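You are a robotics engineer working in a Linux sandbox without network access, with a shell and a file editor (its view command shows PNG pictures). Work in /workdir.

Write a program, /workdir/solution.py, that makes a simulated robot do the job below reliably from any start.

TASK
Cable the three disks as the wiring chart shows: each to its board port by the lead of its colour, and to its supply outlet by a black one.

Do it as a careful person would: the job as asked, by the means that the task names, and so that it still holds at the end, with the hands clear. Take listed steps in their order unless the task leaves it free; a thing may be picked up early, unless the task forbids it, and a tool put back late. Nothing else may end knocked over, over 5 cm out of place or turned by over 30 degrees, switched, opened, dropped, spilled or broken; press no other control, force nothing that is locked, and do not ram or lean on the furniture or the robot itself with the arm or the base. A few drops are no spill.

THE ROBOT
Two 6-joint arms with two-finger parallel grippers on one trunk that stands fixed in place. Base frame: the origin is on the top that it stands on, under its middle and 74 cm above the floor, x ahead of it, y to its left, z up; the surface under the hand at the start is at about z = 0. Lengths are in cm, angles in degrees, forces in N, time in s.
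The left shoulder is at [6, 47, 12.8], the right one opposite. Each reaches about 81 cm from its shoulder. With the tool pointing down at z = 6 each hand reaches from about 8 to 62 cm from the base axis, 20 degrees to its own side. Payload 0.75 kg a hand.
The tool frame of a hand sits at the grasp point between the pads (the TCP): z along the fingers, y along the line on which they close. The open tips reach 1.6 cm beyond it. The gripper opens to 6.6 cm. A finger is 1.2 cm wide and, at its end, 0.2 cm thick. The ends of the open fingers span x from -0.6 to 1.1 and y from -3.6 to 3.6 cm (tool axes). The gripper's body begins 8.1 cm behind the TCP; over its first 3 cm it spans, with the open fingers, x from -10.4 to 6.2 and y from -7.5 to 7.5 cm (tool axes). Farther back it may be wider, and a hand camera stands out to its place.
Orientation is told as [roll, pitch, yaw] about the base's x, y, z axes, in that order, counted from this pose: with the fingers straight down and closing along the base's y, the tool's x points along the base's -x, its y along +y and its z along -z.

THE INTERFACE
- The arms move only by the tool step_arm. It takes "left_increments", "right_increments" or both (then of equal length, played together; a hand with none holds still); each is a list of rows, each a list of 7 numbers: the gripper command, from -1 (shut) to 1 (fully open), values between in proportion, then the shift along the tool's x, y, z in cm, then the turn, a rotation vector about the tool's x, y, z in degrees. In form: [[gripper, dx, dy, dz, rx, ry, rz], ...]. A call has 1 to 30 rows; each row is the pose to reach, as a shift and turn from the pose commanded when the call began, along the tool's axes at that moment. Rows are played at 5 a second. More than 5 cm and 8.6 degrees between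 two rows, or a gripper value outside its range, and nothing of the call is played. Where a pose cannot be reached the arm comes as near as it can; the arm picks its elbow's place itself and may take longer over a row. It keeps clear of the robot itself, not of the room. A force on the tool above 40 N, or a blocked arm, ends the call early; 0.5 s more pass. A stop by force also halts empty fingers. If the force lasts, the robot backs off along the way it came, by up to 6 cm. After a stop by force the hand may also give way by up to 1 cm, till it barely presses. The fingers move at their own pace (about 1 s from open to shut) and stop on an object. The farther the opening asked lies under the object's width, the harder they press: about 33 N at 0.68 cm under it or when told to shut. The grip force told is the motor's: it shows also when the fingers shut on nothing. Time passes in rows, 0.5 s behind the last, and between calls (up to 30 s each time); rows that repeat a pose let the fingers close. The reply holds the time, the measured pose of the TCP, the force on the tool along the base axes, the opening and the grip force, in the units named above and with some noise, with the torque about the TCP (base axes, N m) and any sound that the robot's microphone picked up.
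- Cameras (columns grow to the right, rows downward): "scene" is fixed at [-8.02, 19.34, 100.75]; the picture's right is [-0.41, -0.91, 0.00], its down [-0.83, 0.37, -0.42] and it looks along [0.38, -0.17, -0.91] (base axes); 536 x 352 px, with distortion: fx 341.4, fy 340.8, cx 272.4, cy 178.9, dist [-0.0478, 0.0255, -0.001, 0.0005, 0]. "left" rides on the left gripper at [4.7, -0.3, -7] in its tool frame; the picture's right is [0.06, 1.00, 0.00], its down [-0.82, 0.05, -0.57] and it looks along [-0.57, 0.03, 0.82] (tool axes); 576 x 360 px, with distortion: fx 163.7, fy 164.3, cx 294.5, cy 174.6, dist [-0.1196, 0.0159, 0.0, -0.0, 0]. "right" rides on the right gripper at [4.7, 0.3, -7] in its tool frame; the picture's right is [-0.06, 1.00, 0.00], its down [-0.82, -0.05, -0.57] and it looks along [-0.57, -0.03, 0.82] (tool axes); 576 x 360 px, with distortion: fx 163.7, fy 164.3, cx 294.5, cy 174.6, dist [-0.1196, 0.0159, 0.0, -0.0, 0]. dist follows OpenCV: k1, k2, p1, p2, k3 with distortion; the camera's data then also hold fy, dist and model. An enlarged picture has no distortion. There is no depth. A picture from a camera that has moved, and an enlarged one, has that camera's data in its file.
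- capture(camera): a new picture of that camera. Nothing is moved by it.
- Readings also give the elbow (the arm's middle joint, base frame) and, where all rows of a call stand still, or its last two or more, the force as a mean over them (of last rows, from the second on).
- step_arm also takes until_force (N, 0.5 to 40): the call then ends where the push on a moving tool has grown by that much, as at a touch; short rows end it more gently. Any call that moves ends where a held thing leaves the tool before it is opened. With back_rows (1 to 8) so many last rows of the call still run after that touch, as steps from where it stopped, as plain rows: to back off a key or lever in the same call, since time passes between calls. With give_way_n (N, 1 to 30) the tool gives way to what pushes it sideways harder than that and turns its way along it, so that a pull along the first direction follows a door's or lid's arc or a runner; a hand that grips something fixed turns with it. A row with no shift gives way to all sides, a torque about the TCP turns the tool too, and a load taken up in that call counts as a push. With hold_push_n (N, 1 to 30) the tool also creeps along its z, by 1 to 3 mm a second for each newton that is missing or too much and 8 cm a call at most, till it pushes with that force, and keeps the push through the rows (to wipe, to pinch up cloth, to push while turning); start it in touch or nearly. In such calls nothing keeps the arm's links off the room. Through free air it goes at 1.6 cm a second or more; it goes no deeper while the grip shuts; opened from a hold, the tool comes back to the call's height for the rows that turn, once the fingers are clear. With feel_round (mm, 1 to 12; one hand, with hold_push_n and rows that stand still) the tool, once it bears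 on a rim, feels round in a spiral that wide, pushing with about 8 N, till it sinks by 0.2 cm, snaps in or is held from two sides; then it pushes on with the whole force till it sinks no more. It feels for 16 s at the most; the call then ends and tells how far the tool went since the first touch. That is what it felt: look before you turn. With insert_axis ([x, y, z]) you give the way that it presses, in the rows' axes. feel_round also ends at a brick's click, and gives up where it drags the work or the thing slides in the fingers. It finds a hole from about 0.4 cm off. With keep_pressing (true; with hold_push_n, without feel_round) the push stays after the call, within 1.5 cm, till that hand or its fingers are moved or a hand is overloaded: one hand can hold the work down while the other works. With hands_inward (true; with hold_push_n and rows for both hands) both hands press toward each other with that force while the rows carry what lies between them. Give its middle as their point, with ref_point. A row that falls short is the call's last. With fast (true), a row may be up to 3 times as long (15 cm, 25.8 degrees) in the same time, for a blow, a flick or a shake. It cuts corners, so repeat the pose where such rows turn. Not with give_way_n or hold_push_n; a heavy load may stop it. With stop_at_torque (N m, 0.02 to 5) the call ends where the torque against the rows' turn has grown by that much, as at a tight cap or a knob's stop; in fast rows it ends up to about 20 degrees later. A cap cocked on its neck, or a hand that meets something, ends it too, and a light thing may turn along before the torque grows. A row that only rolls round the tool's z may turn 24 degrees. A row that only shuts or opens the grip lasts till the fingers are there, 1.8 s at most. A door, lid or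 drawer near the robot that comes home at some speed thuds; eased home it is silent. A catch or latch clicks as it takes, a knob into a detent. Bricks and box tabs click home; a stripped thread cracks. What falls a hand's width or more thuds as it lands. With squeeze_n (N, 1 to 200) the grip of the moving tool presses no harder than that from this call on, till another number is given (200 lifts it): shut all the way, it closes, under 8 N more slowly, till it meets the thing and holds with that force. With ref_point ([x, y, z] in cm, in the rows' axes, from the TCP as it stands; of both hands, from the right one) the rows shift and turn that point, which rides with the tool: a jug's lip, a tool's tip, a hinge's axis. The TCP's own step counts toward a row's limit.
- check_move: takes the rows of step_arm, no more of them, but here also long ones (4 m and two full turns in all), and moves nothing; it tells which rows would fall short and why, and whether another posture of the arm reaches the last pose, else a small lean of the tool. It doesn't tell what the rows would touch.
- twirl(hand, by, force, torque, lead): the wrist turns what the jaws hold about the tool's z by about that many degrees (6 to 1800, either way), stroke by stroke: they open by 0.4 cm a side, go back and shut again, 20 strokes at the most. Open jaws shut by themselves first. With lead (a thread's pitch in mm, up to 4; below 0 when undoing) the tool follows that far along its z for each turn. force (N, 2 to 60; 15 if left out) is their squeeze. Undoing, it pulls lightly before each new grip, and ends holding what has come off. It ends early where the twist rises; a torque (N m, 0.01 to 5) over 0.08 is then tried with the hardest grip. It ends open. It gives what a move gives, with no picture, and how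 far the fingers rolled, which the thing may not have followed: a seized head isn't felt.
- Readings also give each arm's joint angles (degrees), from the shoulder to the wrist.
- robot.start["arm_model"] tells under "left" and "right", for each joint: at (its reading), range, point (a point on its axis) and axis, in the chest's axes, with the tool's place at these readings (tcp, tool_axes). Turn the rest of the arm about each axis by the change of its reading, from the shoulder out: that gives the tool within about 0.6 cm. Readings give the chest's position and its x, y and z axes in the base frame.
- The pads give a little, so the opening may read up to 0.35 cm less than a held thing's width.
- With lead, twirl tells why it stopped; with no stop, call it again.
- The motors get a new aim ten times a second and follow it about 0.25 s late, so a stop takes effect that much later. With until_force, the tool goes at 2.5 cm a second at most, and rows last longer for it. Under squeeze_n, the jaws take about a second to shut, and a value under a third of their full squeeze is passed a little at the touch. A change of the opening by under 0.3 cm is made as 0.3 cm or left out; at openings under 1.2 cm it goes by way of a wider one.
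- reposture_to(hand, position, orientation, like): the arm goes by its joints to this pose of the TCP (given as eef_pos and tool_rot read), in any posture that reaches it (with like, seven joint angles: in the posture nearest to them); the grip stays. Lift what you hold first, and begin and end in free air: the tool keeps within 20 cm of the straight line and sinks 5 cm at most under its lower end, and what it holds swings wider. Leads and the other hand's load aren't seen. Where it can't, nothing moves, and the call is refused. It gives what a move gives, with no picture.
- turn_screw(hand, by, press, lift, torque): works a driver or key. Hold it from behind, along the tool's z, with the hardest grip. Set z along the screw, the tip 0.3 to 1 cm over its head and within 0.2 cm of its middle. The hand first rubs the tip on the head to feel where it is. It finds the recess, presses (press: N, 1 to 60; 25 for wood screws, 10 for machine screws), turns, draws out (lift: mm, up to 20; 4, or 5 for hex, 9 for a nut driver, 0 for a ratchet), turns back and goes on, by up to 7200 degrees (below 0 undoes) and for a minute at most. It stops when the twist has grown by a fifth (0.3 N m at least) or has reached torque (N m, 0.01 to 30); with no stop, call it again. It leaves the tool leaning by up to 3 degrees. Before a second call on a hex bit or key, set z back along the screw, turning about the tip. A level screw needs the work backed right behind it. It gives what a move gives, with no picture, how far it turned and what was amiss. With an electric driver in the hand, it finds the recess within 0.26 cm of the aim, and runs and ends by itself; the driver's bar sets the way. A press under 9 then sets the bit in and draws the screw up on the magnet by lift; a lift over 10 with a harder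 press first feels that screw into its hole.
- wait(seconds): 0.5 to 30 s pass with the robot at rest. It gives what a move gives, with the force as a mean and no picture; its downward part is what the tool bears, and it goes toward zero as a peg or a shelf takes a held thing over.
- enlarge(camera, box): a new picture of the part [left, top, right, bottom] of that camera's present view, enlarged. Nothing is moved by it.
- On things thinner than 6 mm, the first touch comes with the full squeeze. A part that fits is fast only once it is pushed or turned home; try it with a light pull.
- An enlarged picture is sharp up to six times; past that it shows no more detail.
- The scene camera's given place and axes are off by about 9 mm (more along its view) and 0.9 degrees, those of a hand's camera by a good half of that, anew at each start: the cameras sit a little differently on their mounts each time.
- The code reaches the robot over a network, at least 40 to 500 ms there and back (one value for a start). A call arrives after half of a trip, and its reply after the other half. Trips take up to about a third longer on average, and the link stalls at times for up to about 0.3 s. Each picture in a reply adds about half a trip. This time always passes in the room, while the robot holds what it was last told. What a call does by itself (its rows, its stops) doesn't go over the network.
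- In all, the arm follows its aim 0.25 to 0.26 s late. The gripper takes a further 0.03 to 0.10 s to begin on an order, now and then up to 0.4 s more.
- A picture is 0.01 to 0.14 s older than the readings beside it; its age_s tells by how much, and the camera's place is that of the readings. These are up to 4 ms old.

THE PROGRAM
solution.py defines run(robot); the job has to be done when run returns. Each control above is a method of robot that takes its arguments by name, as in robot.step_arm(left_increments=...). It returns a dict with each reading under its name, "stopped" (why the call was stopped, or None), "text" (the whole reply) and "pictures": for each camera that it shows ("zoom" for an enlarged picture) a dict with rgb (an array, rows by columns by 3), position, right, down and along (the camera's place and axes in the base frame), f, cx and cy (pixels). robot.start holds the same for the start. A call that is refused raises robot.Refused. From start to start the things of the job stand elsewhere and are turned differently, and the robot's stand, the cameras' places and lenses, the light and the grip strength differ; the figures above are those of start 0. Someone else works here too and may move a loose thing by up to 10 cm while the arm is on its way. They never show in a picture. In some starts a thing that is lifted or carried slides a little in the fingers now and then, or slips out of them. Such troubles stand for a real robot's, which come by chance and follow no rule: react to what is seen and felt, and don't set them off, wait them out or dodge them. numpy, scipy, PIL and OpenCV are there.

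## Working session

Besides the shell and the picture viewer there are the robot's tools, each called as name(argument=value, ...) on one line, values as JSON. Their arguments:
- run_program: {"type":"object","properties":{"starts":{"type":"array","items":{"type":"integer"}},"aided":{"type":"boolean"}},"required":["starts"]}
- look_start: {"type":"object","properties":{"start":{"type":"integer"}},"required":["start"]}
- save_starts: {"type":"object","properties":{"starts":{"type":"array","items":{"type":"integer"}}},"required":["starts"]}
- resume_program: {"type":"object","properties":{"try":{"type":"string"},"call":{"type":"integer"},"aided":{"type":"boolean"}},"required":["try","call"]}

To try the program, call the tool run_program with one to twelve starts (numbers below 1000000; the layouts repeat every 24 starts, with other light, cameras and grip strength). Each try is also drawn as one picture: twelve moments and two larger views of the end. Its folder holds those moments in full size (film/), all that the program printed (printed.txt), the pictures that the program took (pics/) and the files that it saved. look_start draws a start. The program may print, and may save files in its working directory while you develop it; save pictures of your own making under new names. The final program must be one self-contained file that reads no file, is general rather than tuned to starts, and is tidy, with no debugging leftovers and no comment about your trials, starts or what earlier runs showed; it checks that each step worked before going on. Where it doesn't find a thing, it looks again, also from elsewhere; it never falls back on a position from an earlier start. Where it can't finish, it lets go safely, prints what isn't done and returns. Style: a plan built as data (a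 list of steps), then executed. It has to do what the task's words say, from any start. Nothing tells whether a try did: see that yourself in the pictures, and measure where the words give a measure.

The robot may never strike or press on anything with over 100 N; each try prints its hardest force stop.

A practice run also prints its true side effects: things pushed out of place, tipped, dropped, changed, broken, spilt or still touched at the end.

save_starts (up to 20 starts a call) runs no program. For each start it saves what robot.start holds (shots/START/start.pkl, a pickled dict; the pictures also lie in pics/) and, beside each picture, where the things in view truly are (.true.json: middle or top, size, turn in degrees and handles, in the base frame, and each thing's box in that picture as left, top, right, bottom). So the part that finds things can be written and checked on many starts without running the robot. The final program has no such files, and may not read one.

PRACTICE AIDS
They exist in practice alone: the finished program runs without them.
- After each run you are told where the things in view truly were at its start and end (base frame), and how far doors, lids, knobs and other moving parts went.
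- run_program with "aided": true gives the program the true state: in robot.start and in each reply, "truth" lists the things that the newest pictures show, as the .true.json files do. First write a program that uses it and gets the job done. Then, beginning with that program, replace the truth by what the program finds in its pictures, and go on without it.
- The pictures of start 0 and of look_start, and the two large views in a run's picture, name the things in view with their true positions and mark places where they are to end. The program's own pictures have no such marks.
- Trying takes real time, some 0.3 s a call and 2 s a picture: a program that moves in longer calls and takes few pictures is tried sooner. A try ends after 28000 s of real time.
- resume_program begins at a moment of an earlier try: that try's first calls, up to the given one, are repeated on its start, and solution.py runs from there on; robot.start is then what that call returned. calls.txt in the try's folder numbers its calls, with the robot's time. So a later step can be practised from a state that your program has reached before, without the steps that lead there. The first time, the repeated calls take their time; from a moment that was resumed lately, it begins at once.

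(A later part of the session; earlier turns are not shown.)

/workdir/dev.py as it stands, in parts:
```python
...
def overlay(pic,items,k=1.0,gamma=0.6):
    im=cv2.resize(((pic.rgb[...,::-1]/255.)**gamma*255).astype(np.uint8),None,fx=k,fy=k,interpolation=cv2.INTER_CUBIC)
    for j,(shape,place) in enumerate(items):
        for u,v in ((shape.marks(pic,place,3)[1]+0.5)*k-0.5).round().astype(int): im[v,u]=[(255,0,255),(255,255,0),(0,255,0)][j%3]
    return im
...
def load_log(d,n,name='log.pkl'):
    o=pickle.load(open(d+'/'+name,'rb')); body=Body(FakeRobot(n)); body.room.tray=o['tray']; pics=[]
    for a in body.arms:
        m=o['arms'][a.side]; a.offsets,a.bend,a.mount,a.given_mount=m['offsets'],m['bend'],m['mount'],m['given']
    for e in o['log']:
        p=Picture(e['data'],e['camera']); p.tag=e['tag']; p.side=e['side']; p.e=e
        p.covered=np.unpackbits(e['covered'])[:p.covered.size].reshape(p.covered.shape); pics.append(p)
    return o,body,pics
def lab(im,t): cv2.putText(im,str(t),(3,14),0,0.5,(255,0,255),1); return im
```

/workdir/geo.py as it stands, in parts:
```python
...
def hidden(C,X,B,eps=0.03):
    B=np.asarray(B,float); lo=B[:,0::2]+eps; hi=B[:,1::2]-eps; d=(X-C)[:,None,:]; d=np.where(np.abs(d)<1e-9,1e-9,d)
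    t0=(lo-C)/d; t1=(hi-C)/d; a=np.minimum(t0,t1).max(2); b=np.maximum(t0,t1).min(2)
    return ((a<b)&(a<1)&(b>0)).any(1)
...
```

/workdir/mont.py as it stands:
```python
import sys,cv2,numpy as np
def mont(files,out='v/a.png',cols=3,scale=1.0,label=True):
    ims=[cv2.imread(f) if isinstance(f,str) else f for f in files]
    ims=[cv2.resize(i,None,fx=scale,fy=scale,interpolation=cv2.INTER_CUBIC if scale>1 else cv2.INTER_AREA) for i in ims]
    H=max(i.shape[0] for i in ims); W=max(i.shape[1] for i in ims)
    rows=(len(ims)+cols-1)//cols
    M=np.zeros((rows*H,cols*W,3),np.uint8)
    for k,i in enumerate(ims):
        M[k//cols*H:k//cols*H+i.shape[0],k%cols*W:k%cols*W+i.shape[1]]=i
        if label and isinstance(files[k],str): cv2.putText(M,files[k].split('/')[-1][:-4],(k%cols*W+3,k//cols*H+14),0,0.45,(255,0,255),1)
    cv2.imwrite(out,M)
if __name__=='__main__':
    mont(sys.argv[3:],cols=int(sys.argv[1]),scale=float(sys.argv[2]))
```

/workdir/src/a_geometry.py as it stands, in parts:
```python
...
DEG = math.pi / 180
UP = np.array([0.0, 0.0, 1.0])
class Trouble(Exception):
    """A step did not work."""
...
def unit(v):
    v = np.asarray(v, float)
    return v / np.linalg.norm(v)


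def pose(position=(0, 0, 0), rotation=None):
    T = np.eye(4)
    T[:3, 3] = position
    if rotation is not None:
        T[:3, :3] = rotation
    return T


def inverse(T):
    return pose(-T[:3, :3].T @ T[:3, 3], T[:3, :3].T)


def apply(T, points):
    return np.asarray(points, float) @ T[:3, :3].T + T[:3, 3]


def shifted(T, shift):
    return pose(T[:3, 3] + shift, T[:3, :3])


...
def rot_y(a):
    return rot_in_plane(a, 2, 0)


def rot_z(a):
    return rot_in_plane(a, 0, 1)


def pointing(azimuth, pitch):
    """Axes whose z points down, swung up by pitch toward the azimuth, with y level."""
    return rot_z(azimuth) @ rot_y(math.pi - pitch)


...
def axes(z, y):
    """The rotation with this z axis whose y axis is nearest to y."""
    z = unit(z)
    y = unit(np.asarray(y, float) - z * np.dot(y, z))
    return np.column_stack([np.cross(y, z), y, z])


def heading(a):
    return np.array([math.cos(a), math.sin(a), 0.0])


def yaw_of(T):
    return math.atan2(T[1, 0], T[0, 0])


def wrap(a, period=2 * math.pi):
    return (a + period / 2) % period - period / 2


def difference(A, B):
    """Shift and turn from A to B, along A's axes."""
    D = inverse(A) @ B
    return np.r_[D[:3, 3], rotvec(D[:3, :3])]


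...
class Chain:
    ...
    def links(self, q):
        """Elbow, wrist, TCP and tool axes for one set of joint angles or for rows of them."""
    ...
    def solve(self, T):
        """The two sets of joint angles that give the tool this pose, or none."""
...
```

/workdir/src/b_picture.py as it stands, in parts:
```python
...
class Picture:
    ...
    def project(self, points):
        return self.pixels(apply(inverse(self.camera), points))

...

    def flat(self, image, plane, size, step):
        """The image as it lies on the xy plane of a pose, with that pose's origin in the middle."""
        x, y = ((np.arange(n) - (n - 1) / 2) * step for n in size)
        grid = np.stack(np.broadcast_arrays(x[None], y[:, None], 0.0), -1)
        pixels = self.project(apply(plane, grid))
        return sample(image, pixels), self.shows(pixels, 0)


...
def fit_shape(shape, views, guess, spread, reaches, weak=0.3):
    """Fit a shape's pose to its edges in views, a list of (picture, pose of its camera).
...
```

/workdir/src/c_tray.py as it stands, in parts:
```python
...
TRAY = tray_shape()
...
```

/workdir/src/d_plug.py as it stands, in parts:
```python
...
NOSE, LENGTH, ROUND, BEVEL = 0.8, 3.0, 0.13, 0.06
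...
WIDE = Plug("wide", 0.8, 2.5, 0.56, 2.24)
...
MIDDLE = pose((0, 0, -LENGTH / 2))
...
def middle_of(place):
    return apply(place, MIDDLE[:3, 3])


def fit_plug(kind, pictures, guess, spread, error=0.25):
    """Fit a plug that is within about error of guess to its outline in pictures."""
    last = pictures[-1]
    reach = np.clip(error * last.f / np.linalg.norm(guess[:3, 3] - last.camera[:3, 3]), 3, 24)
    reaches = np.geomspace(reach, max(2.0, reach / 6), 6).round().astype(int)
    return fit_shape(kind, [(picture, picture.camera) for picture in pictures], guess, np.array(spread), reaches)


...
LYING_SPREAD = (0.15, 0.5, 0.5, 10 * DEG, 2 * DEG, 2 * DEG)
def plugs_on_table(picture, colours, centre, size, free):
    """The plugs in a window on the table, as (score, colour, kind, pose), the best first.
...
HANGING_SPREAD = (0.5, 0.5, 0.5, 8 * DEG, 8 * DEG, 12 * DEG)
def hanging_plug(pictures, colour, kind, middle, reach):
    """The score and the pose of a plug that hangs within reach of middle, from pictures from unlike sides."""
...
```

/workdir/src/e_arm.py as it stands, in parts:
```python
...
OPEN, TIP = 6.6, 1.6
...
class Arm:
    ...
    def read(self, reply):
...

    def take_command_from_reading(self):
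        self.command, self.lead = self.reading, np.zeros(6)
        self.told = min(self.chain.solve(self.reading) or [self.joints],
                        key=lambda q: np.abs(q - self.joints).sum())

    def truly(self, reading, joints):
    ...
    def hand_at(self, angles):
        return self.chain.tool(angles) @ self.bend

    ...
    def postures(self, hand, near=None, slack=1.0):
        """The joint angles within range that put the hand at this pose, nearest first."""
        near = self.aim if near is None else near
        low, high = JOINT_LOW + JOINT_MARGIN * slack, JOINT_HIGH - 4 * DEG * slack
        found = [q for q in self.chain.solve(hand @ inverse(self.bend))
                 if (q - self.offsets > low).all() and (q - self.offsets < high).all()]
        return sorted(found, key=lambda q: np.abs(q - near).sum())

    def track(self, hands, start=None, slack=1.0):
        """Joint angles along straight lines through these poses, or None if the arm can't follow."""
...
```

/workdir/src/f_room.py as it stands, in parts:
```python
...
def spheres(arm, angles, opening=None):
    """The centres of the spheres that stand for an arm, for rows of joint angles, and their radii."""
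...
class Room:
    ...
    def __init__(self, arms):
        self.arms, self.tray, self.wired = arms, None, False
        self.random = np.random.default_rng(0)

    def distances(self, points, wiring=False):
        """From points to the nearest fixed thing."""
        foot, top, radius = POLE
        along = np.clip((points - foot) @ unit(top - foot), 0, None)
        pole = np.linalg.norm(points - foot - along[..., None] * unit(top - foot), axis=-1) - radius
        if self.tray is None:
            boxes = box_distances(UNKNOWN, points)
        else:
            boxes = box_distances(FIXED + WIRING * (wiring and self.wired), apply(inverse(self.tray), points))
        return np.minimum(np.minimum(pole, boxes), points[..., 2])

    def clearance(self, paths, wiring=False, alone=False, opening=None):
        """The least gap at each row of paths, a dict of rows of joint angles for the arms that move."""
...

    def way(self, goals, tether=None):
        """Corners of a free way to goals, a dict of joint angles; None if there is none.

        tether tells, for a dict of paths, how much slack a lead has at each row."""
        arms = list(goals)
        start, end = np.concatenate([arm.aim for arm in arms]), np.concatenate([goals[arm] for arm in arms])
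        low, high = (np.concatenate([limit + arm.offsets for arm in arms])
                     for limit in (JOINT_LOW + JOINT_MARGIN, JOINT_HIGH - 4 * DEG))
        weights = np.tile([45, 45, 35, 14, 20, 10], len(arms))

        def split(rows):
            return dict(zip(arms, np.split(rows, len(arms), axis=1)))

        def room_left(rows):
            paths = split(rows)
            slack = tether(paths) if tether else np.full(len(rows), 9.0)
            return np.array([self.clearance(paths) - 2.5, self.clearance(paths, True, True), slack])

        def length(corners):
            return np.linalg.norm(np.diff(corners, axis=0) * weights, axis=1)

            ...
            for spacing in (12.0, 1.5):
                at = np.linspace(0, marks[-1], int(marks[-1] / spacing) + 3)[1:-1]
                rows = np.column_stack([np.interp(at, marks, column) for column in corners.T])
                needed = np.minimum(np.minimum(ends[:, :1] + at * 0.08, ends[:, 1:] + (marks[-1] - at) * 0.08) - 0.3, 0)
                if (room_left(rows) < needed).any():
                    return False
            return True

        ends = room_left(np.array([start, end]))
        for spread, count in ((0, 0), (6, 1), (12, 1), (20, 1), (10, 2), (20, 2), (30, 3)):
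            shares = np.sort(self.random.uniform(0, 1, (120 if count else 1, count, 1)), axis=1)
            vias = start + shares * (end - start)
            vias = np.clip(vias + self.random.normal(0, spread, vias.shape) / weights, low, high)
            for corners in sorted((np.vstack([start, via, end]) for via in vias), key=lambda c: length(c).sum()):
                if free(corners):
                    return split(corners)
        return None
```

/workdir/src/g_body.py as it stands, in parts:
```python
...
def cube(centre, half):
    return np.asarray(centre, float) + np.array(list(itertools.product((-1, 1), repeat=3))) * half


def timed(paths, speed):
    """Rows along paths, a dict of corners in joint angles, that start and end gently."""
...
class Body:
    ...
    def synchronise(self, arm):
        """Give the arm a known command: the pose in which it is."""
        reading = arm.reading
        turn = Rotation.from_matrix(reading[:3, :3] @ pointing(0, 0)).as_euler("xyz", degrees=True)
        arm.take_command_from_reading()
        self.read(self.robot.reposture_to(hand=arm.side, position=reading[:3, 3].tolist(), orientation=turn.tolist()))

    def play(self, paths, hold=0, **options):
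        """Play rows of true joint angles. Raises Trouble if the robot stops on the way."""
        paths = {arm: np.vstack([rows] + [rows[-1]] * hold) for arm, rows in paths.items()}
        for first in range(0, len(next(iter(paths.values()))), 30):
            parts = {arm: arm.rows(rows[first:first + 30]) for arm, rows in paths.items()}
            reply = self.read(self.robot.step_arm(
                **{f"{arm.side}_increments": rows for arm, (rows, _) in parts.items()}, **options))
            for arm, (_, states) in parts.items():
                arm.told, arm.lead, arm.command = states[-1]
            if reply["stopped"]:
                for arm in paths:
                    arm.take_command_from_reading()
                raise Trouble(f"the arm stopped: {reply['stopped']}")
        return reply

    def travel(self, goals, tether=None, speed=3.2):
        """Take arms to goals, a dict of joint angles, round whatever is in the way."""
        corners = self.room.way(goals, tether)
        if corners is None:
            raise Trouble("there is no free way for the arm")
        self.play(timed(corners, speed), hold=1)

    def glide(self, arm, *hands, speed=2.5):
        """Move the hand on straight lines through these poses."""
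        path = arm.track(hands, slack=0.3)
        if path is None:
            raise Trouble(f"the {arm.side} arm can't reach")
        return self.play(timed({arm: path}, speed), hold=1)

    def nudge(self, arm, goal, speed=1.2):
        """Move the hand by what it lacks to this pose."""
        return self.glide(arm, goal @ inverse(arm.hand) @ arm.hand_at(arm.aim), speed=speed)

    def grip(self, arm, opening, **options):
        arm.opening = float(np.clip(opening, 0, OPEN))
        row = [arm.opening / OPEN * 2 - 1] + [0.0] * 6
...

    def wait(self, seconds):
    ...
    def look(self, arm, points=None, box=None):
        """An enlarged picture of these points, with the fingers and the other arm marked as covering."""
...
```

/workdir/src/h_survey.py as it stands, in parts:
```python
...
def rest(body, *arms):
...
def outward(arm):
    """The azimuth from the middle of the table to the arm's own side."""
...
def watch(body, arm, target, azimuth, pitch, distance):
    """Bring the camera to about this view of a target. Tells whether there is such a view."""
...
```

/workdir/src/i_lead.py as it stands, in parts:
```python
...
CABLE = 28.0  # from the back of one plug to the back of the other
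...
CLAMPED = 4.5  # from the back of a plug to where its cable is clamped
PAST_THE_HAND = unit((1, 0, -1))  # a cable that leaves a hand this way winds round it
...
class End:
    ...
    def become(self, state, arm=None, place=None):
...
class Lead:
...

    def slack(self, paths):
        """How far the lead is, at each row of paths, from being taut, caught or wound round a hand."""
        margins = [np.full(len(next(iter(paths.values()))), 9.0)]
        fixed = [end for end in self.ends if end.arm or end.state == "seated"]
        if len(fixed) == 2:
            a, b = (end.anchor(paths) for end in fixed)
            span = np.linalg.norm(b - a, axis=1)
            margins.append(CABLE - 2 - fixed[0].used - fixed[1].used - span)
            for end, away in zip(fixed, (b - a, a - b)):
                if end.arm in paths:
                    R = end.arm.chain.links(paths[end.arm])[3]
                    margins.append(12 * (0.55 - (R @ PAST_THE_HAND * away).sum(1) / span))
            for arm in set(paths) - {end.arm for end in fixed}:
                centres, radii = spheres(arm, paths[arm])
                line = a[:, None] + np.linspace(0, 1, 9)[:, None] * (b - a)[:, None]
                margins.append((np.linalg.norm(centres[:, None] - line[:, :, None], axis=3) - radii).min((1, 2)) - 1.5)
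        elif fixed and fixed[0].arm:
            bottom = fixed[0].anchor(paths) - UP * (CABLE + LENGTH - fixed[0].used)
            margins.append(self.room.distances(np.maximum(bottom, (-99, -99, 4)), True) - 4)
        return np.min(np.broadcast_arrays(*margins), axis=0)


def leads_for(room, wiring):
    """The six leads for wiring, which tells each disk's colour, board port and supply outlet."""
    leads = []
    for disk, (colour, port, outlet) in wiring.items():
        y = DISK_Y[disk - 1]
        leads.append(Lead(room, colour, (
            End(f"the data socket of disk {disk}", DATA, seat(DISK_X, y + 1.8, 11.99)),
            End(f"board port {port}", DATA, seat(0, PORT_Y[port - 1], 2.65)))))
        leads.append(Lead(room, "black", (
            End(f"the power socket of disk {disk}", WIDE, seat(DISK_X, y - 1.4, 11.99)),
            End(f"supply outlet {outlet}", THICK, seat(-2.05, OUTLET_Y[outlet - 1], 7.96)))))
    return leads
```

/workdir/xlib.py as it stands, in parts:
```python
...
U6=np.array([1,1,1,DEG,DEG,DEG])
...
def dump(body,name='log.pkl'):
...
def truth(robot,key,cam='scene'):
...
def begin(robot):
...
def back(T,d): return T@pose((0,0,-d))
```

View /workdir/v/a.png

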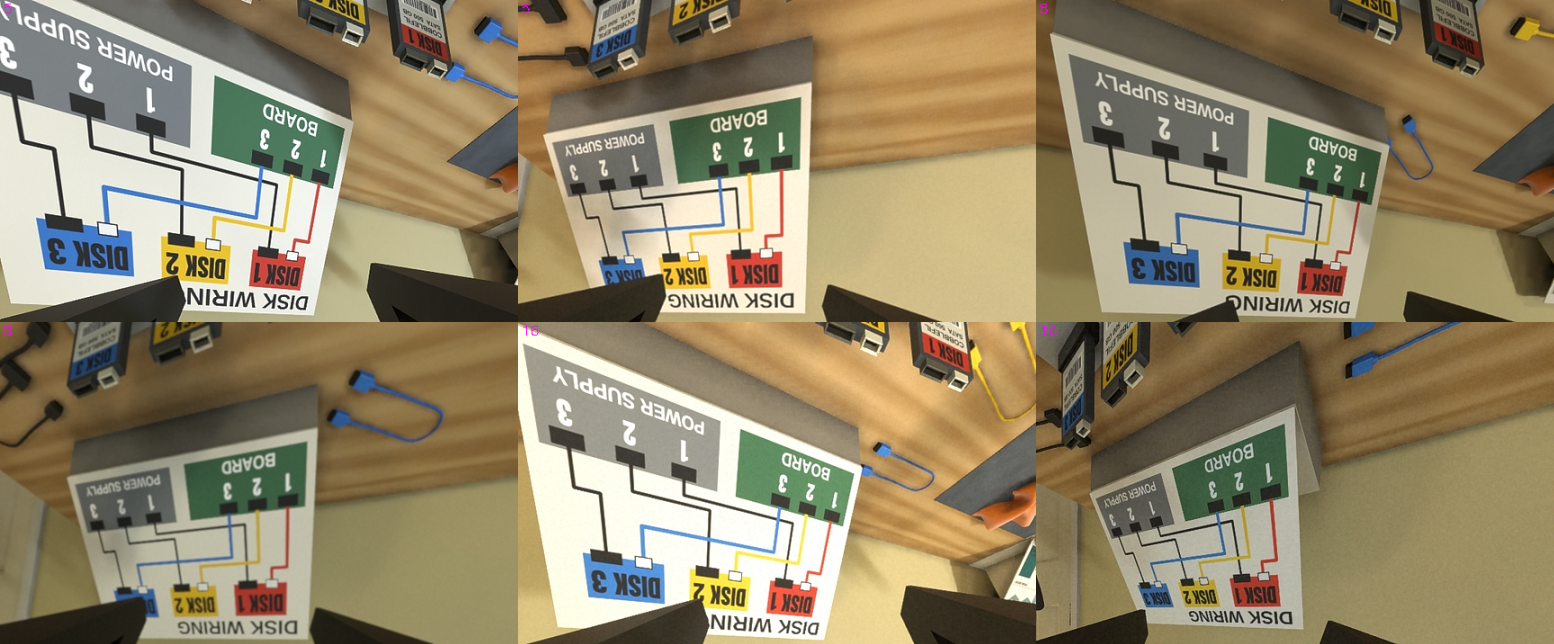

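```bash
cd /workdir && python3 - <<'EOF'
s=open('src/i_lead.py').read()
a=s.index('    def slack(self, paths):'); b=s.index('def leads_for')
s=s[:a]+'''    def slack(self, paths):
        """How far the lead is, at each row of paths, from being taut, caught or wound round a hand."""
        margins = [np.full(len(next(iter(paths.values()))), 9.0)]
        fixed = [end for end in self.ends if end.arm or end.state == "seated"]
        if len(fixed) == 2:
            a, b = (end.anchor(paths) for end in fixed)
            span = np.linalg.norm(b - a, axis=1)
            margins.append(CABLE - 1 - fixed[0].used - fixed[1].used - span)
            for end, away in zip(fixed, (b - a, a - b)):
                if end.arm in paths:
                    R = end.arm.chain.links(paths[end.arm])[3]
                    margins.append(12 * (0.55 - (R @ PAST_THE_HAND * away).sum(1) / span))
        elif fixed and fixed[0].arm:
            a = fixed[0].anchor(paths)
            b = a - UP * (CABLE + LENGTH - fixed[0].used)
            if fixed[0].arm in paths:
                margins += [self.room.distances(np.maximum(b, (-99, -99, 5)), True) - 4, b[:, 2] - 3]
        else:
            return margins[0]
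        line = a[:, None] + np.linspace(0, 1, 12)[:, None] * (b - a)[:, None]
        for arm in set(paths) - {end.arm for end in fixed}:
            centres, radii = spheres(arm, paths[arm])
            margins.append((np.linalg.norm(centres[:, None] - line[:, :, None], axis=3) - radii).min((1, 2)) - 2)
        return np.min(np.broadcast_arrays(*margins), axis=0)


'''+s[b:]
open('src/i_lead.py','w').write(s)

s=open('src/f_room.py').read()
s=s.replace("self.arms, self.tray, self.wired = arms, None, False","self.arms, self.tray, self.wired, self.lead = arms, None, False, None")
s=s.replace('''    def way(self, goals, tether=None):
        """Corners of a free way to goals, a dict of joint angles; None if there is none.

        tether tells, for a dict of paths, how much slack a lead has at each row."""
''','''    def margins(self, paths):
        """By how much the arms are clear of things and of wiring, and the lead in hand is at ease."""
        clear = self.clearance(paths) - 2.5
        return np.array([clear, self.clearance(paths, True, True), self.lead.slack(paths) if self.lead else clear])

    def way(self, goals):
        """Corners of a free way to goals, a dict of joint angles; None if there is none."""
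''')
a=s.index("        def room_left(rows):"); b=s.index("        def length(corners):")
s=s[:a]+s[b:]
s=s.replace("room_left(rows)","self.margins(split(rows))").replace("room_left(np.array([start, end]))","self.margins(split(np.array([start, end])))")
s=s.replace('''        return np.minimum(np.minimum(pole, boxes), points[..., 2])
''','''        return np.minimum(np.minimum(pole, boxes), points[..., 2])
''')
open('src/f_room.py','w').write(s)

s=open('src/g_body.py').read()
s=s.replace("def travel(self, goals, tether=None, speed=3.2):","def travel(self, goals, speed=3.2):").replace("self.room.way(goals, tether)","self.room.way(goals)")
s=s.replace('''                arm.told, arm.lead, arm.command = states[-1]
''','''                arm.told, arm.lead, arm.command = states[-1]
''')
s=s.replace('''                raise Trouble(f"the arm stopped: {reply['stopped']}")
        return reply
''','''                raise Trouble(f"the arm stopped: {reply['stopped']}")
        for arm in paths:
            if np.abs(arm.joints - arm.told).max() > 20 * DEG:
                arm.told, arm.lead = arm.nearest_to_joints(arm.command), np.zeros(6)
        return reply
''')
open('src/g_body.py','w').write(s)

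s=open('src/e_arm.py').read()
s=s.replace('''    def take_command_from_reading(self):
        self.command, self.lead = self.reading, np.zeros(6)
        self.told = min(self.chain.solve(self.reading) or [self.joints],
                        key=lambda q: np.abs(q - self.joints).sum())
''','''    def nearest_to_joints(self, tool):
        return min(self.chain.solve(tool) or [self.joints], key=lambda q: np.abs(q - self.joints).sum())

    def take_command_from_reading(self):
        self.command, self.told, self.lead = self.reading, self.nearest_to_joints(self.reading), np.zeros(6)
''')
open('src/e_arm.py','w').write(s)
EOF
cat > src/j_taking.py <<'EOF'
# ---------------------------------------------------------------- taking hold of a lead

SLANT = 50 * DEG  # between the fingers and a plug that they hold
HELD_SPREAD = (0.3, 0.2, 0.3, 3 * DEG, 4 * DEG, 2 * DEG)


def gripping(slant=SLANT, depth=0.25, turned=False):
    """The hand's pose in the frame of a plug, with the pads on its narrow sides."""
    R = rot_y(-slant) @ rot_z(math.pi * turned)
    return pose(np.array([-depth, 0, -NOSE - 1.15]) - R[:, 2] * TIP, R)


def backed(hand, distance):
    return hand @ pose((0, 0, -distance))


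def raised(T, height):
    return shifted(T, UP * height)


def around(place, half=(0.6, 1.7, 2.0)):
    return apply(place @ MIDDLE, cube((0, 0, 0), half))


def approach(arm, hand, distance):
    """Joint angles that far back from a pose of the hand from which it can go straight to it."""
    paths = (arm.track([backed(hand, distance)], angles) for angles in arm.postures(hand))
    return next((path[::-1] for path in paths if path is not None), None)


def check_hold(body, end):
    """See that the plug is in the fingers, and where."""
    arm = end.arm
    if end.state != "clamped" and abs(arm.width - end.kind.width + 0.12) > 0.3:
        raise Trouble(f"the {arm.side} hand has no good hold of the plug")
    place, share = fit_plug(end.kind, [body.look(arm, around(end.plug))], end.plug, HELD_SPREAD, 0.3)
    note("hold", arm.width, share, difference(end.plug, place) / U6)
    if share < 0.45:
        raise Trouble(f"the plug isn't where the {arm.side} hand should have it")
    end.become(end.state, arm, inverse(arm.hand) @ place)


def close_in(body, arm, kind, place, grip, spread, pictures):
    """Bring the open fingers round a plug, looking again on the way, and shut them. Returns its pose."""
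    path = approach(arm, place @ grip, 7)
    if path is None:
        raise Trouble(f"the {arm.side} arm can't reach the plug")
    body.travel({arm: path[0]})
    for distance, error in ((2.0, 0.5), (0.0, 0.25)):
        pictures = pictures[-1:] + [body.look(arm, around(place, (1.2, 2.2, 2.4)))]
        new, share = fit_plug(kind, pictures, place, spread, error)
        note("close in", share, difference(place, new) / U6)
        place = new
        if share < 0.45:
            raise Trouble("the plug isn't where it was")
        body.nudge(arm, backed(place @ grip, distance))
    note("at grasp", difference(place @ grip, arm.hand) / U6)
    body.grip(arm, 0)
    return place


def pick(body, lead, end, arm, place, grip):
    """Pick a plug off the table, and lift it till the other one hangs."""
    arm.opening = end.kind.width + 1.4
    place = close_in(body, arm, end.kind, place, grip, LYING_SPREAD, [])
    end.become("held", arm, inverse(arm.hand) @ place)
    lead.other(end).become("hanging")
    check_hold(body, end)
    body.glide(arm, raised(arm.hand_at(arm.aim), 10), speed=2.0)


def holding_up(place, point, azimuth):
    """The hand's pose that holds a plug nose up, so that the other plug hangs about at point."""
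    plug = pose(point + UP * (CABLE + LENGTH + 2.5) - heading(azimuth) * 4.4, pointing(azimuth, -150 * DEG))
    return plug @ inverse(place)


def meeting_places(body, holder, place):
    """Joint angles for the holder, best first, each with where the other plug then hangs and from
    which azimuth the other hand can take it."""
    room, taker, found = body.room, body.other(holder), []
    for x, y, z, turn in itertools.product((-17, -21, -13), (0, -8, 8, -16, 16), (12, 18, 24), (0, -20, 20, -40, 40)):
        point = np.array([apply(room.tray, (x, 0, 0))[0], y, z])
        azimuth = outward(holder) + turn * DEG
        takes = [taker.postures(pose(point, pointing(azimuth + k * DEG, 0)) @ inverse(MIDDLE) @ gripping())
                 for k in (-25, 0, 25)]
        if all(takes):
            takes = np.array([postures[0] for postures in takes])
            for angles in holder.postures(holding_up(place, point, azimuth))[:1]:
                margins = room.margins({holder: np.array([angles] * 3), taker: takes})[:2]
                ease = min(np.abs(takes[:, 4]).min() / DEG / 10, 2.0) + min(margins.min(), 2.0) * 2
                found.append((ease - abs(turn) / 40 - abs(y) / 30 - z / 15 - abs(x + 17) / 20, angles, point, azimuth))
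    return [meeting[1:] for meeting in sorted(found, key=lambda meeting: -meeting[0])]


def hang(body, lead, end):
    """Hold one end up so that the other hangs free before the other hand."""
    arm, other = end.arm, lead.other(end)
    if not other.arm:
        high = pose((*end.plug[:2, 3], CABLE + LENGTH + 9), pointing(yaw_of(end.plug @ pose(rotation=rot_y(-90 * DEG))) + math.pi, -140 * DEG))
        body.glide(arm, high @ inverse(end.place))
    angles, point, azimuth = meeting_places(body, arm, end.place)[0]
    note("meeting", point, azimuth / DEG, angles / DEG)
    body.travel({arm: angles}, speed=2.5)
    other.become("hanging", None, pose(point, pointing(azimuth, 0)) @ inverse(MIDDLE))
    body.wait(3)


def find_hanging(body, lead, end, arm, reach):
    """Find a plug that hangs. Its pose is told with x toward the arm."""
    guess = end.plug
    middle, azimuth = middle_of(guess), -outward(arm)
    for turns, pitch, size in (((-30, 15), 30, reach), ((40, -10), 15, 1.6 * reach)):
        pictures = []
        for turn in turns:
            if watch(body, arm, middle, azimuth + turn * DEG, pitch * DEG, 18 + size):
                pictures.append(body.look(arm, cube(middle, 0.7 * size + 1)))
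        score, place = hanging_plug(pictures, lead.colour, end.kind, middle, size)
        note("hanging", score, middle_of(place) - middle, place[:3, 2], wrap(yaw_of(place) - yaw_of(guess), math.pi) / DEG)
        if score > 0.3:
            return place @ pose(rotation=rot_z(math.pi * (place[:3, 0] @ heading(azimuth) > 0))), pictures
    raise Trouble("the hanging plug is nowhere to be seen")


def take(body, lead, end, arm):
    """Take a plug that hangs from the other hand."""
    place, pictures = find_hanging(body, lead, end, arm, 5.0 if end.state == "hanging" else 2.0)
    arm.opening = end.kind.width + 2.6
    place = close_in(body, arm, end.kind, place, gripping(), HANGING_SPREAD, pictures)
    clamping = end.arm
    end.become("held", arm, inverse(arm.hand) @ place)
    if clamping:
        withdraw(body, clamping, 3.0)
    check_hold(body, end)


def clamp(body, lead, end, arm):
    """Take the cable just above a plug that hangs from the other hand."""
    place, pictures = find_hanging(body, lead, end, arm, 5.0)
    point = apply(place, (0, 0, -LENGTH)) + CLAMPED * unit(UP - 3 * place[:3, 2])
    R = axes(place[:3, 2], place[:3, 1]) @ rot_y(-75 * DEG)
    hand = pose(point - R[:, 2] * 0.5, R)
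    arm.opening = 4.0
    path = approach(arm, hand, 7)
    if path is None:
        raise Trouble(f"the {arm.side} arm can't reach the cable")
    body.travel({arm: path[0]})
    body.nudge(arm, backed(hand, 2))
    body.nudge(arm, hand)
    place, share = fit_plug(end.kind, [body.look(arm, around(place, (1.2, 2.2, 2.4)))], place, HANGING_SPREAD, 0.4)
    body.grip(arm, 0)
    end.become("clamped", arm, inverse(arm.hand) @ place)
    check_hold(body, end)


def withdraw(body, arm, opening):
    """Open the fingers and draw the hand back."""
    body.grip(arm, opening)
    arm.load = np.zeros(3)
    body.glide(arm, backed(arm.hand_at(arm.aim), 7), speed=2.0)


EOF
cat > src/k_plugging.py <<'EOF'
# ---------------------------------------------------------------- plugging in

def waiting_postures(body, lead, end, arm, path):
    """Joint angles, nearest first, in which a hand keeps its end of a lead close by while the
    other arm goes along path."""
    room, waiter, found = body.room, end.arm, []
    anchor = lead.other(end).anchor({arm: path[-1]})[0]
    for x, y, z, turn in itertools.product((0, -5, -10), (11, 14, 17, 20), (0, 5, 10), (0, 35, 70)):
        point = anchor + room.tray[:3, :3] @ (x, -waiter.chain.sign * y, z)
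        plug = pose(point - UP * (LENGTH + end.used), pointing(waiter.chain.sign * (90 - turn) * DEG, 0))
        for angles in waiter.postures(plug @ inverse(end.place))[:1]:
            paths = {arm: path[[0, -1]], waiter: np.array([angles] * 2)}
            margin = min(room.clearance(paths, opening=2.5).min() - 0.0, 9)
            (a, ra), (b, rb) = spheres(arm, paths[arm]), spheres(waiter, paths[waiter])
            apart = (np.linalg.norm(a[:, :, None] - b[:, None], axis=3) - ra[:, None] - rb).min() - 3
            margin = min(apart, room.clearance({waiter: angles}, True, True)[0] - 1.5, lead.slack(paths).min())
            if margin > 0:
                found.append((np.abs(angles - waiter.aim).sum() - 1.0 * min(margin, 2.5), angles))
    return [angles for _, angles in sorted(found, key=lambda posture: posture[0])]


def way_in(arm, socket, place):
    """Joint angles from above a socket down to where the plug is home in it, or None."""
    hand = socket @ inverse(place)
    paths = (arm.track([raised(hand, NOSE + 4)], angles) for angles in arm.postures(hand))
    return next((path[::-1] for path in paths if path is not None), None)


def bring(body, lead, end):
    """Bring a plug above its socket, with the other hand following if it has the other end."""
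    arm, other = end.arm, lead.other(end)
    path = way_in(arm, body.room.tray @ end.socket, end.place)
    if path is None:
        raise Trouble(f"the {arm.side} arm can't reach {end.name}")
    choices = [{arm: path[0]}]
    if other.arm:
        choices = [{arm: path[0], other.arm: angles} for angles in waiting_postures(body, lead, other, arm, path)[:4]]
    for goals in choices:
        corners = body.room.way(goals)
        if corners is not None:
            return body.play(timed(corners, 2.5), hold=1)
    raise Trouble(f"there is no way to {end.name}")


def sight_socket(body, end):
    """The socket's pose as the hand's camera tells it; the plug's place in the hand is checked too."""
    arm, tray = end.arm, body.room.tray
    check_hold(body, end)
    picture = body.look(arm, apply(tray @ end.socket, cube((-3, 0, 0), (3, 9, 4))))
    picture.cover(around(end.plug, (0.6, end.kind.width / 2 + 0.1, 1.6)))
    seen, share = fit_shape(TRAY, [(picture, picture.camera)], tray, np.array([0.3] * 3 + [0.6 * DEG] * 3), (7, 5, 4, 3, 2, 2))
    note("socket", share, difference(tray @ end.socket, seen @ end.socket) / U6)
    return seen @ end.socket


EOF
python3 - <<'EOF'
s=open('/workdir/src/b_picture.py').read()
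s=s.replace('''    def flat(self, image''','''    def cover(self, points):
        """Mark what lies within the outline of these points as hidden."""
        cv2.fillConvexPoly(self.covered, cv2.convexHull(self.project(points).round().astype(np.int32)), 1)

    def flat(self, image''')
open('/workdir/src/b_picture.py','w').write(s)
EOF
cat >> xlib.py <<'EOF'
def note(*a): print('  ',*[round(float(x),2) if isinstance(x,(float,np.floating)) else x for x in a])
EOF
cat > x5.py <<'EOF'
def find(body,arm,colour,c,size=(30,24)):
    watch(body,arm,c,outward(arm),-12*DEG,36)
    p=body.look(arm,cube(c,(size[0]/2,size[1]/2,0))); return [f for f in plugs_on_table(p,[colour],c,size,lambda P: True) if f[0]>0.45]
def push(body,end,mode):
    arm=end.arm; robot=body.robot
    for h in (2.0,0.35):
        body.nudge(arm,raised(body.room.tray@end.socket if h==2 else sock,NOSE+h)@inverse(end.place)); sock=sight_socket(body,end); note('err',difference(sock,end.plug)/U6)
    body.nudge(arm,raised(sock,NOSE+0.2)@inverse(end.place)); note('before',difference(sock,end.plug)/U6,arm.force)
    if mode=='feel':
        ax=(arm.command[:3,:3].T@sock[:3,2]).tolist(); c0=arm.command
        r=body.read(robot.step_arm(**{f'{arm.side}_increments':[[-1,0,0,0,0,0,0]]*10},hold_push_n=28,feel_round=4,insert_axis=ax)); print(r['text'][:420],r['stopped'])
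        arm.take_command_from_reading()
    else:
        for d in (0.6,0.2,-0.2,-0.5,-0.8):
            if d==0.6: h0=arm.hand_at(arm.aim); z0=-difference(sock,end.plug)[2]
            try: body.glide(arm,raised(h0,d-z0),speed=0.5)
            except Trouble as e: print(e); break
            note('push',d,difference(sock,end.plug)/U6,arm.force)
    note('after',difference(sock,end.plug)/U6,arm.force)
    TAG[0]='seated'; p=body.look(arm,around(end.plug,(1,2.5,3))); p.e['sock']=sock; p.e['place']=end.plug; truth(robot,'',arm.side)
    body.grip(arm,end.kind.width+0.6); note('opened',difference(sock,end.plug)/U6,arm.force)
    end.become('seated',None,sock); withdraw(body,arm,end.kind.width+0.6); body.synchronise(arm)
    p=body.look(arm,around(sock,(1,2.5,3))); p.e['sock']=sock
def run(robot):
  body=begin(robot); tray=body.room.tray; L,R=body.arms
  leads=leads_for(body.room,{1:('red',1,1),2:('yellow',2,2),3:('blue',3,3)})
  try:
    rest(body,R)
    lead=body.room.lead=leads[2]; d,n=lead.ends
    TAG[0]='pick'; f=find(body,L,'yellow',apply(tray,(-4,24,0)))[0]; pick(body,lead,n,L,f[3],gripping(depth=0))
    hang(body,lead,n); TAG[0]='take'; take(body,lead,d,R)
    TAG[0]='in'; bring(body,lead,d); robot.capture(camera='scene'); push(body,d,'feel'); rest(body,R)
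    TAG[0]='in'; bring(body,lead,n); push(body,n,'pos'); rest(body,L); body.room.wired=True
    lead=body.room.lead=leads[3]; d,n=lead.ends
    TAG[0]='pick'; f=[f for f in find(body,R,'black',apply(tray,(0,-24,0))) if f[2] is WIDE][0]; pick(body,lead,d,R,f[3],gripping(depth=0))
    hang(body,lead,d); TAG[0]='clamp'; clamp(body,lead,n,L)
    TAG[0]='in'; bring(body,lead,d); robot.capture(camera='scene'); push(body,d,'pos'); rest(body,R)
  finally: dump(body)
EOF
./build.sh xlib.py x5.py && echo ok
```

```text
ok
```

run_program(starts=[0], aided=true)

```text
start 0: the program crashed; ended at 278 s after 129 calls; force stops 0; side effects: rig black3 lead a is still touched; picture: runs/019_start0/film.png
truly, at the start (base frame, cm): red data lead middle [11.9, 16.0, 0.2]; red data plug middle [11.5, 6.5, 0.4], turned 102.0 degrees; red data plug middle [16.2, 7.5, 0.4], turned 102.0 degrees; black power lead middle [15.4, -26.2, 0.3]; black power plug middle [12.4, -17.1, 0.4], turned -86.0 degrees; black power plug middle [17.2, -16.8, 0.6], turned -86.0 degrees; yellow data lead middle [33.0, 27.6, 0.2]; yellow data plug middle [27.8, 19.7, 0.4], turned 71.0 degrees; yellow data plug middle [32.3, 18.1, 0.4], turned 71.0 degrees; black power lead middle [35.9, -38.6, 0.3]; black power plug middle [30.0, -31.2, 0.4], turned -66.0 degrees; black power plug middle [34.3, -29.2, 0.6], turned -66.0 degrees; blue data lead middle [42.3, 29.7, 0.2]; blue data plug middle [38.9, 21.8, 0.4], turned 96.0 degrees; blue data plug middle [43.7, 21.0, 0.4], turned 71.0 degrees; black power lead middle [43.3, -35.7, 0.3]
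truly, at the end (base frame, cm): red data lead middle [11.9, 16.0, 0.2]; red data plug middle [11.5, 6.5, 0.4], turned 102.0 degrees; red data plug middle [16.2, 7.5, 0.4], turned 102.0 degrees; black power lead middle [15.4, -26.2, 0.3]; black power plug middle [12.4, -17.1, 0.4], turned -86.0 degrees; black power plug middle [17.2, -16.8, 0.6], turned -86.0 degrees; yellow data lead middle [40.9, 3.0, 14.5]; yellow data plug middle [43.4, -3.3, 12.8], turned -179.0 degrees; yellow data plug middle [34.6, 3.1, 3.9], turned 0.0 degrees; black power lead middle [35.9, -38.6, 0.3]; black power plug middle [30.0, -31.2, 0.4], turned -66.0 degrees; black power plug middle [34.3, -29.2, 0.6], turned -66.0 degrees; blue data lead middle [42.3, 29.7, 0.2]; blue data plug middle [38.9, 21.8, 0.4], turned 96.0 degrees; blue data plug middle [43.7, 21.0, 0.4], turned 71.0 degrees; black power lead middle [16.8, -0.1, 34.5]
-3.01 -0.55 -0.81  0.44]
   hold 1.48 0.99 [-0.02 -0.    0.01  0.3  -0.56 -0.15]
   socket 0.67 [-0.12  0.39 -0.11  0.04  0.27 -0.16]
   err [-0.04 -0.01 -1.09  0.29 -0.73 -0.24]
   before [ 0.14  0.08 -0.78 -0.11  0.46  0.03] [-4.3  9.1  2.1]
   push 0.6 [ 0.08  0.08 -0.67  0.02  0.27 -0.12] [-1.9  4.6  3.1]
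   push 0.2 [ 0.04  0.01 -0.6   0.15  0.08 -0.17] [-2.4  0.1  7.9]
   push -0.2 [ 0.03  0.01 -0.52 -0.02 -0.3   0.19] [-2.6 -1.7 11. ]
   push -0.5 [ 0.03  0.01 -0.51 -0.02 -0.29  0.2 ] [-5.1  1.6 12.6]
   push -0.8 [ 0.03  0.01 -0.42  0.11 -0.39  0.15] [-7.7  3.2 15.9]
   after [ 0.03  0.01 -0.42  0.11 -0.39  0.15] [-7.7  3.2 15.9]
     T red [11.5, 6.5, 0.4] [0.8, 1.6, 3.0] yaw 102.0 tilt 90
     T red [16.2, 7.5, 0.4] [0.8, 1.6, 3.0] yaw 102.0 tilt 90
     T bla [12.4, -17.1, 0.4] [0.8, 2.5, 3.0] yaw -86.0 tilt 90
     T bla [17.2, -16.8, 0.6] [1.1, 1.6, 3.0] yaw -86.0 tilt 90
     T yel [43.4, -3.3, 12.8] [0.8, 1.6, 3.0] yaw -179.0 tilt 1
     T yel [34.6, 3.1, 3.9] [0.8, 1.6, 3.0] yaw 0.0 tilt 1
     T bla [30.0, -31.2, 0.4] [0.8, 2.5, 3.0] yaw -66.0 tilt 90
     T blu [38.9, 21.8, 0.4] [0.8, 1.6, 3.0] yaw 96.0 tilt 90
     T blu [43.7, 21.0, 0.4] [0.8, 1.6, 3.0] yaw 71.0 tilt 90
     T bla [45.7, -26.5, 0.6] [1.1, 1.6, 3.0] yaw -90.0 tilt 90
   opened [ 0.04 -0.07  0.53  0.13  0.06  0.18] [-1.2 -3.4  4.2]
   close in 0.67 [-0.1  -0.04 -0.04 -0.02  0.2  -0.11]
   close in 0.85 [-0.05 -0.01  0.05  0.16 -0.19  0.18]
   at grasp [-0.03 -0.13 -0.12  0.05 -0.13  0.38]
   hold 2.39 0.78 [ 0.07 -0.02 -0.02 -0.17 -0.6   0.06]
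   meeting [17.29  0.   18.  ] -90.0 [ 68.79  -8.87  95.1  109.31  22.42  73.61]
   hanging 0.08 [3.67 2.55 3.36] [ 0.03 -0.01 -1.  ] -25.78
   hanging 0.18 [2.93 0.2  1.5 ] [ 0.27  0.27 -0.93] 56.25
Traceback (most recent call last):
  File "solution.py", line 1463, in run
    hang(body,lead,d); TAG[0]='clamp'; clamp(body,lead,n,L)
                                       ~~~~~^^^^^^^^^^^^^^^
  File "solution.py", line 1325, in clamp
    place, pictures = find_hanging(body, lead, end, arm, 5.0)
                      ~~~~~~~~~~~~^^^^^^^^^^^^^^^^^^^^^^^^^^^
  File "solution.py", line 1308, in find_hanging
    raise Trouble("the hanging plug is nowhere to be seen")
<run_path>.Trouble: the hanging plug is nowhere to be seen
```

```bash
cd /workdir && grep -v "^     T \(red\|bla\|blu\)" runs/019_start0/printed.txt | head -48 | cut -c1-600; ls runs/019_start0/pics | head -80 | tr '\n' ' '
```

```text
   close in 0.94 [ 0.02  0.01 -0.2   0.25 -0.15  0.05]
   close in 0.87 [ 0.03 -0.   -0.03  0.07 -0.59  0.18]
   at grasp [ 0.02  0.11  0.02 -0.24  0.09  0.03]
   hold 1.48 0.97 [-0.07  0.16  0.02  0.27 -1.28  0.03]
   meeting [17.29  0.   12.  ] 90.0 [ 68.39  -8.09 105.94 130.45  29.34  50.08]
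   hanging 0.62 [-0.04 -0.4  -0.89] [-0.06  0.02 -1.  ] 8.7
   close in 0.88 [ 0.11  0.04 -0.09  0.11  3.01  1.86]
   close in 0.78 [-0.03  0.01  0.02 -0.06  1.31 -0.57]
   at grasp [ 0.09  0.02  0.09 -0.    0.24  0.24]
   hold 1.48 0.94 [ 0.07  0.03 -0.03 -0.15 -1.09  0.05]
   hold 1.48 0.97 [-0.   -0.01  0.01  0.13  0.19  0.01]
   socket 0.89 [-0.   -0.22 -0.08  0.29  0.01  0.18]
   err [-0.08  0.49 -3.12 -0.41 -0.36 -0.91]
   hold 1.48 0.97 [ 0.02  0.   -0.01 -0.03 -0.13 -0.04]
   socket 0.89 [-0.   -0.23 -0.07  0.28 -0.01  0.14]
   err [ 0.07 -0.07 -0.97 -0.02  0.19  0.02]
   before [-0.11 -0.06 -1.05  0.09 -0.32  0.06] [-1.9 -2.8  2. ]
t: 171.9
left_eef_pos: [37.92, 11.9, 19.47]
left_tool_rot: [-3.8, -49.7, -48.5]
left_contact_force: [-2.4, 2.5, -2.0]
left_mean force: [-7.76, 7.58, -4.25]
left_torque: [-0.26, -0.24, 0.11]
left_gripper_width: 1.48
left_grasp_force: 32.7
left_joint angles: [45.0, -3.1, 0.0, 114.0, 18.5, 20.7, -19.7]
left_elbow: [8.98, 44.0, 43.1]
right_eef_pos: [42.95, -4.47, 13.88]
right_tool_rot: [-0.4, -48.7, 0.4]
right_contact_fo stopped in row 10 (right hand): it sank and bears again, or is held from two sides; the commanded pose is now the measured one
   after [-0.23  0.12 -0.05 -1.14 -2.87 -0.83] [-0.2  1.1  0.3]
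     T yel [43.5, -3.3, 12.8] [0.8, 1.6, 3.0] yaw -179.0 tilt 1
     T yel [38.3, 10.8, 17.2] [0.8, 1.6, 3.0] yaw -55.0 tilt 3
   opened [-0.19  0.12  0.01 -1.2  -2.77 -0.8 ] [ 0.8  1.5 -0.1]
   hold 1.48 0.92 [-0.01  0.02 -0.01 -0.81 -0.48 -0.19]
   socket 0.66 [-0.13  0.37 -0.11  0.04  0.27 -0.15]
   err [-0.02 -0.72 -3.01 -0.55 -0.81  0.44]
   hold 1.48 0.99 [-0.02 -0.    0.01  0.3  -0.56 -0.15]
   socket 0.67 [-0.12  0.39 -0.11  0.04  0.27 -0.16]
   err [-0.04 -0.01 -1.09  0.29 -0.73 -0.24]
   before [ 0.14  0.08 -0.78 -0.11  0.46  0.03] [-4.3  9.1  2.1]
   push 0.6 [ 0.08  0.08 -0.67  0.02  0.27 -0.12] [-1.9  4.6  3.1]
   push 0.2 [ 0.04  0.01 -0.6   0.15  0.08 -0.17] [-2.4  0.1  7.9]
   push -0.2 [ 0.03  0.01 -0.52 -0.02 -0.3   0.19] [-2.6 -1.7 11. ]
   push -0.5 [ 0.03  0.01 -0.51 -0.02 -0.29  0.2 ] [-5.1  1.6 12.6]
   push -0.8 [ 0.03  0.01 -0.42  0.11 -0.39  0.15] [-7.7  3.2 15.9]
   after [ 0.03  0.01 -0.42  0.11 -0.39  0.15] [-7.7  3.2 15.9]
     T yel [43.4, -3.3, 12.8] [0.8, 1.6, 3.0] yaw -179.0 tilt 1
000_left.json 000_left.png 000_right.json 000_right.png 000_scene.json 000_scene.png 006_zoom.json 006_zoom.png 011_zoom.json 011_zoom.png 012_zoom.json 012_zoom.png 014_zoom.json 014_zoom.png 015_zoom.json 015_zoom.png 020_zoom.json 020_zoom.png 021_zoom.json 021_zoom.png 024_zoom.json 024_zoom.png 025_zoom.json 025_zoom.png 028_zoom.json 028_zoom.png 029_zoom.json 029_zoom.png 034_zoom.json 034_zoom.png 035_zoom.json 035_zoom.png 037_zoom.json 037_zoom.png 038_zoom.json 038_zoom.png 043_zoom.json 043_zoom.png 044_zoom.json 044_zoom.png 047_zoom.json 047_zoom.png 048_zoom.json 048_zoom.png 051_zoom.json 051_zoom.png 052_zoom.json 052_zoom.png 056_zoom.json 056_zoom.png 058_zoom.json 058_zoom.png 061_zoom.json 061_zoom.png 064_zoom.json 064_zoom.png 073_zoom.json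 073_zoom.png 075_zoom.json 075_zoom.png 078_zoom.json 078_zoom.png 080_zoom.json 080_zoom.png 083_zoom.json 083_zoom.png 089_scene.json 089_scene.png 091_zoom.json 091_zoom.png 092_zoom.json 092_zoom.png 094_zoom.json 094_zoom.png 095_zoom.json 095_zoom.png 099_zoom.json 099_zoom.png 100_right.json 100_right.png 
```

View /workdir/runs/019_start0/film.png

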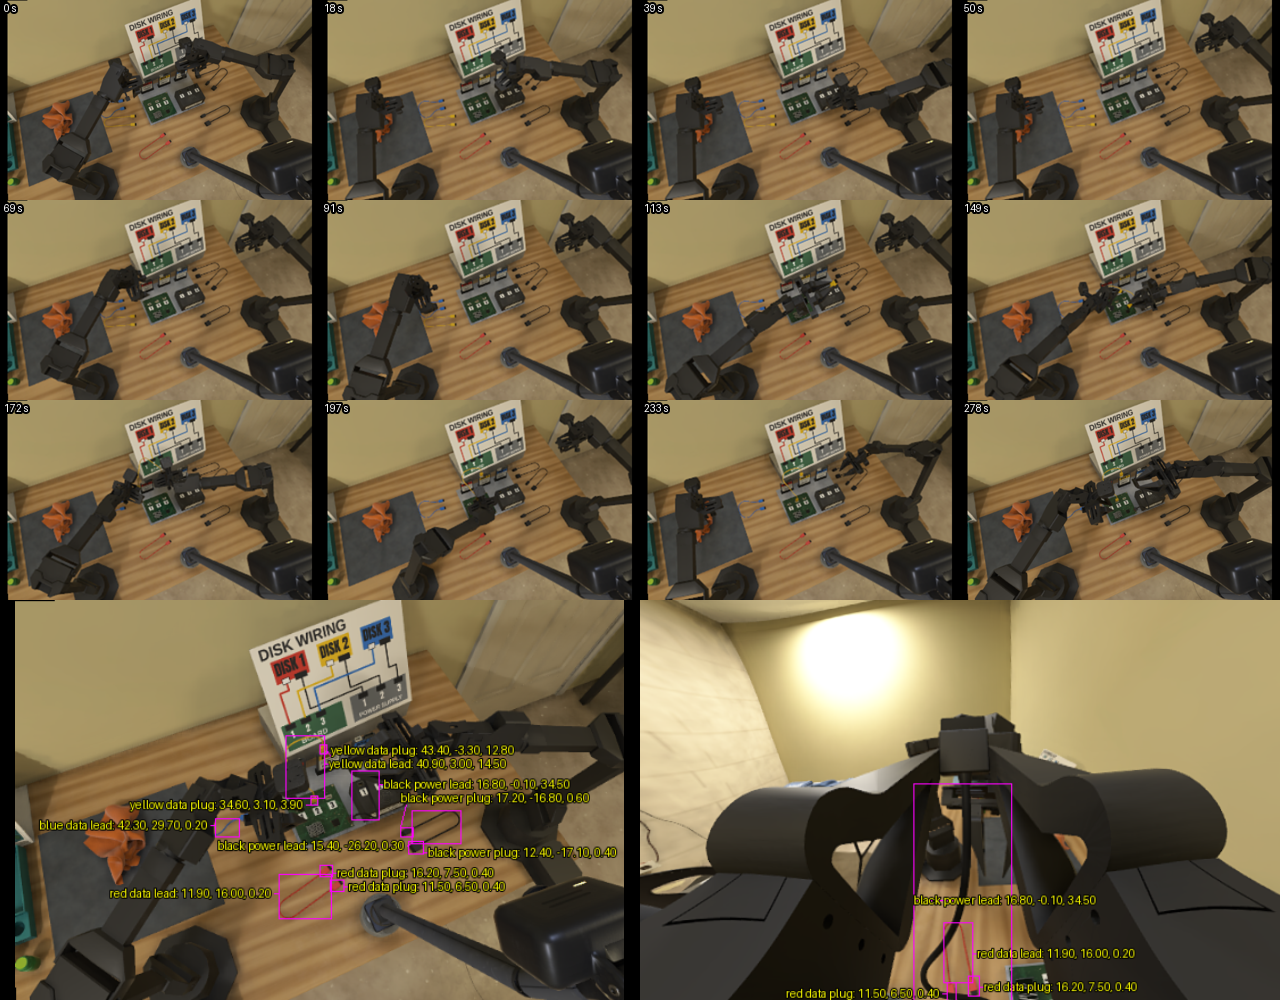

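```bash
cd /workdir && cat > vw.py <<'EOF'
from dev import *
d=sys.argv[1]; n=int(d.split('start')[1]); o,body,pics=load_log(d,n)
if len(sys.argv)==2: print(' | '.join(f'{i} {p.tag} {p.side[0]}' for i,p in enumerate(pics)))
else:
    ids=eval(sys.argv[2]); sc=float(sys.argv[3]) if len(sys.argv)>3 else 0.7
    mont([lab(cv2.resize(overlay(pics[i],[],1.0,0.7),None,fx=sc,fy=sc,interpolation=cv2.INTER_AREA),f'{i} {pics[i].tag} {pics[i].side[0]}') for i in ids],cols=int(1620//(576*sc)))
EOF
python3 vw.py runs/019_start0; python3 vw.py runs/019_start0 "[11,12,13,14,15,16,17,18,19,20,25,26,27,28]"
```

```text
0 pick l | 1 pick l | 2 pick l | 3 pick l | 4 take r | 5 take r | 6 take r | 7 take r | 8 take r | 9 in r | 10 in r | 11 in r | 12 in r | 13 seated r | 14 seated r | 15 in l | 16 in l | 17 in l | 18 in l | 19 seated l | 20 seated l | 21 pick r | 22 pick r | 23 pick r | 24 pick r | 25 clamp l | 26 clamp l | 27 clamp l | 28 clamp l
```

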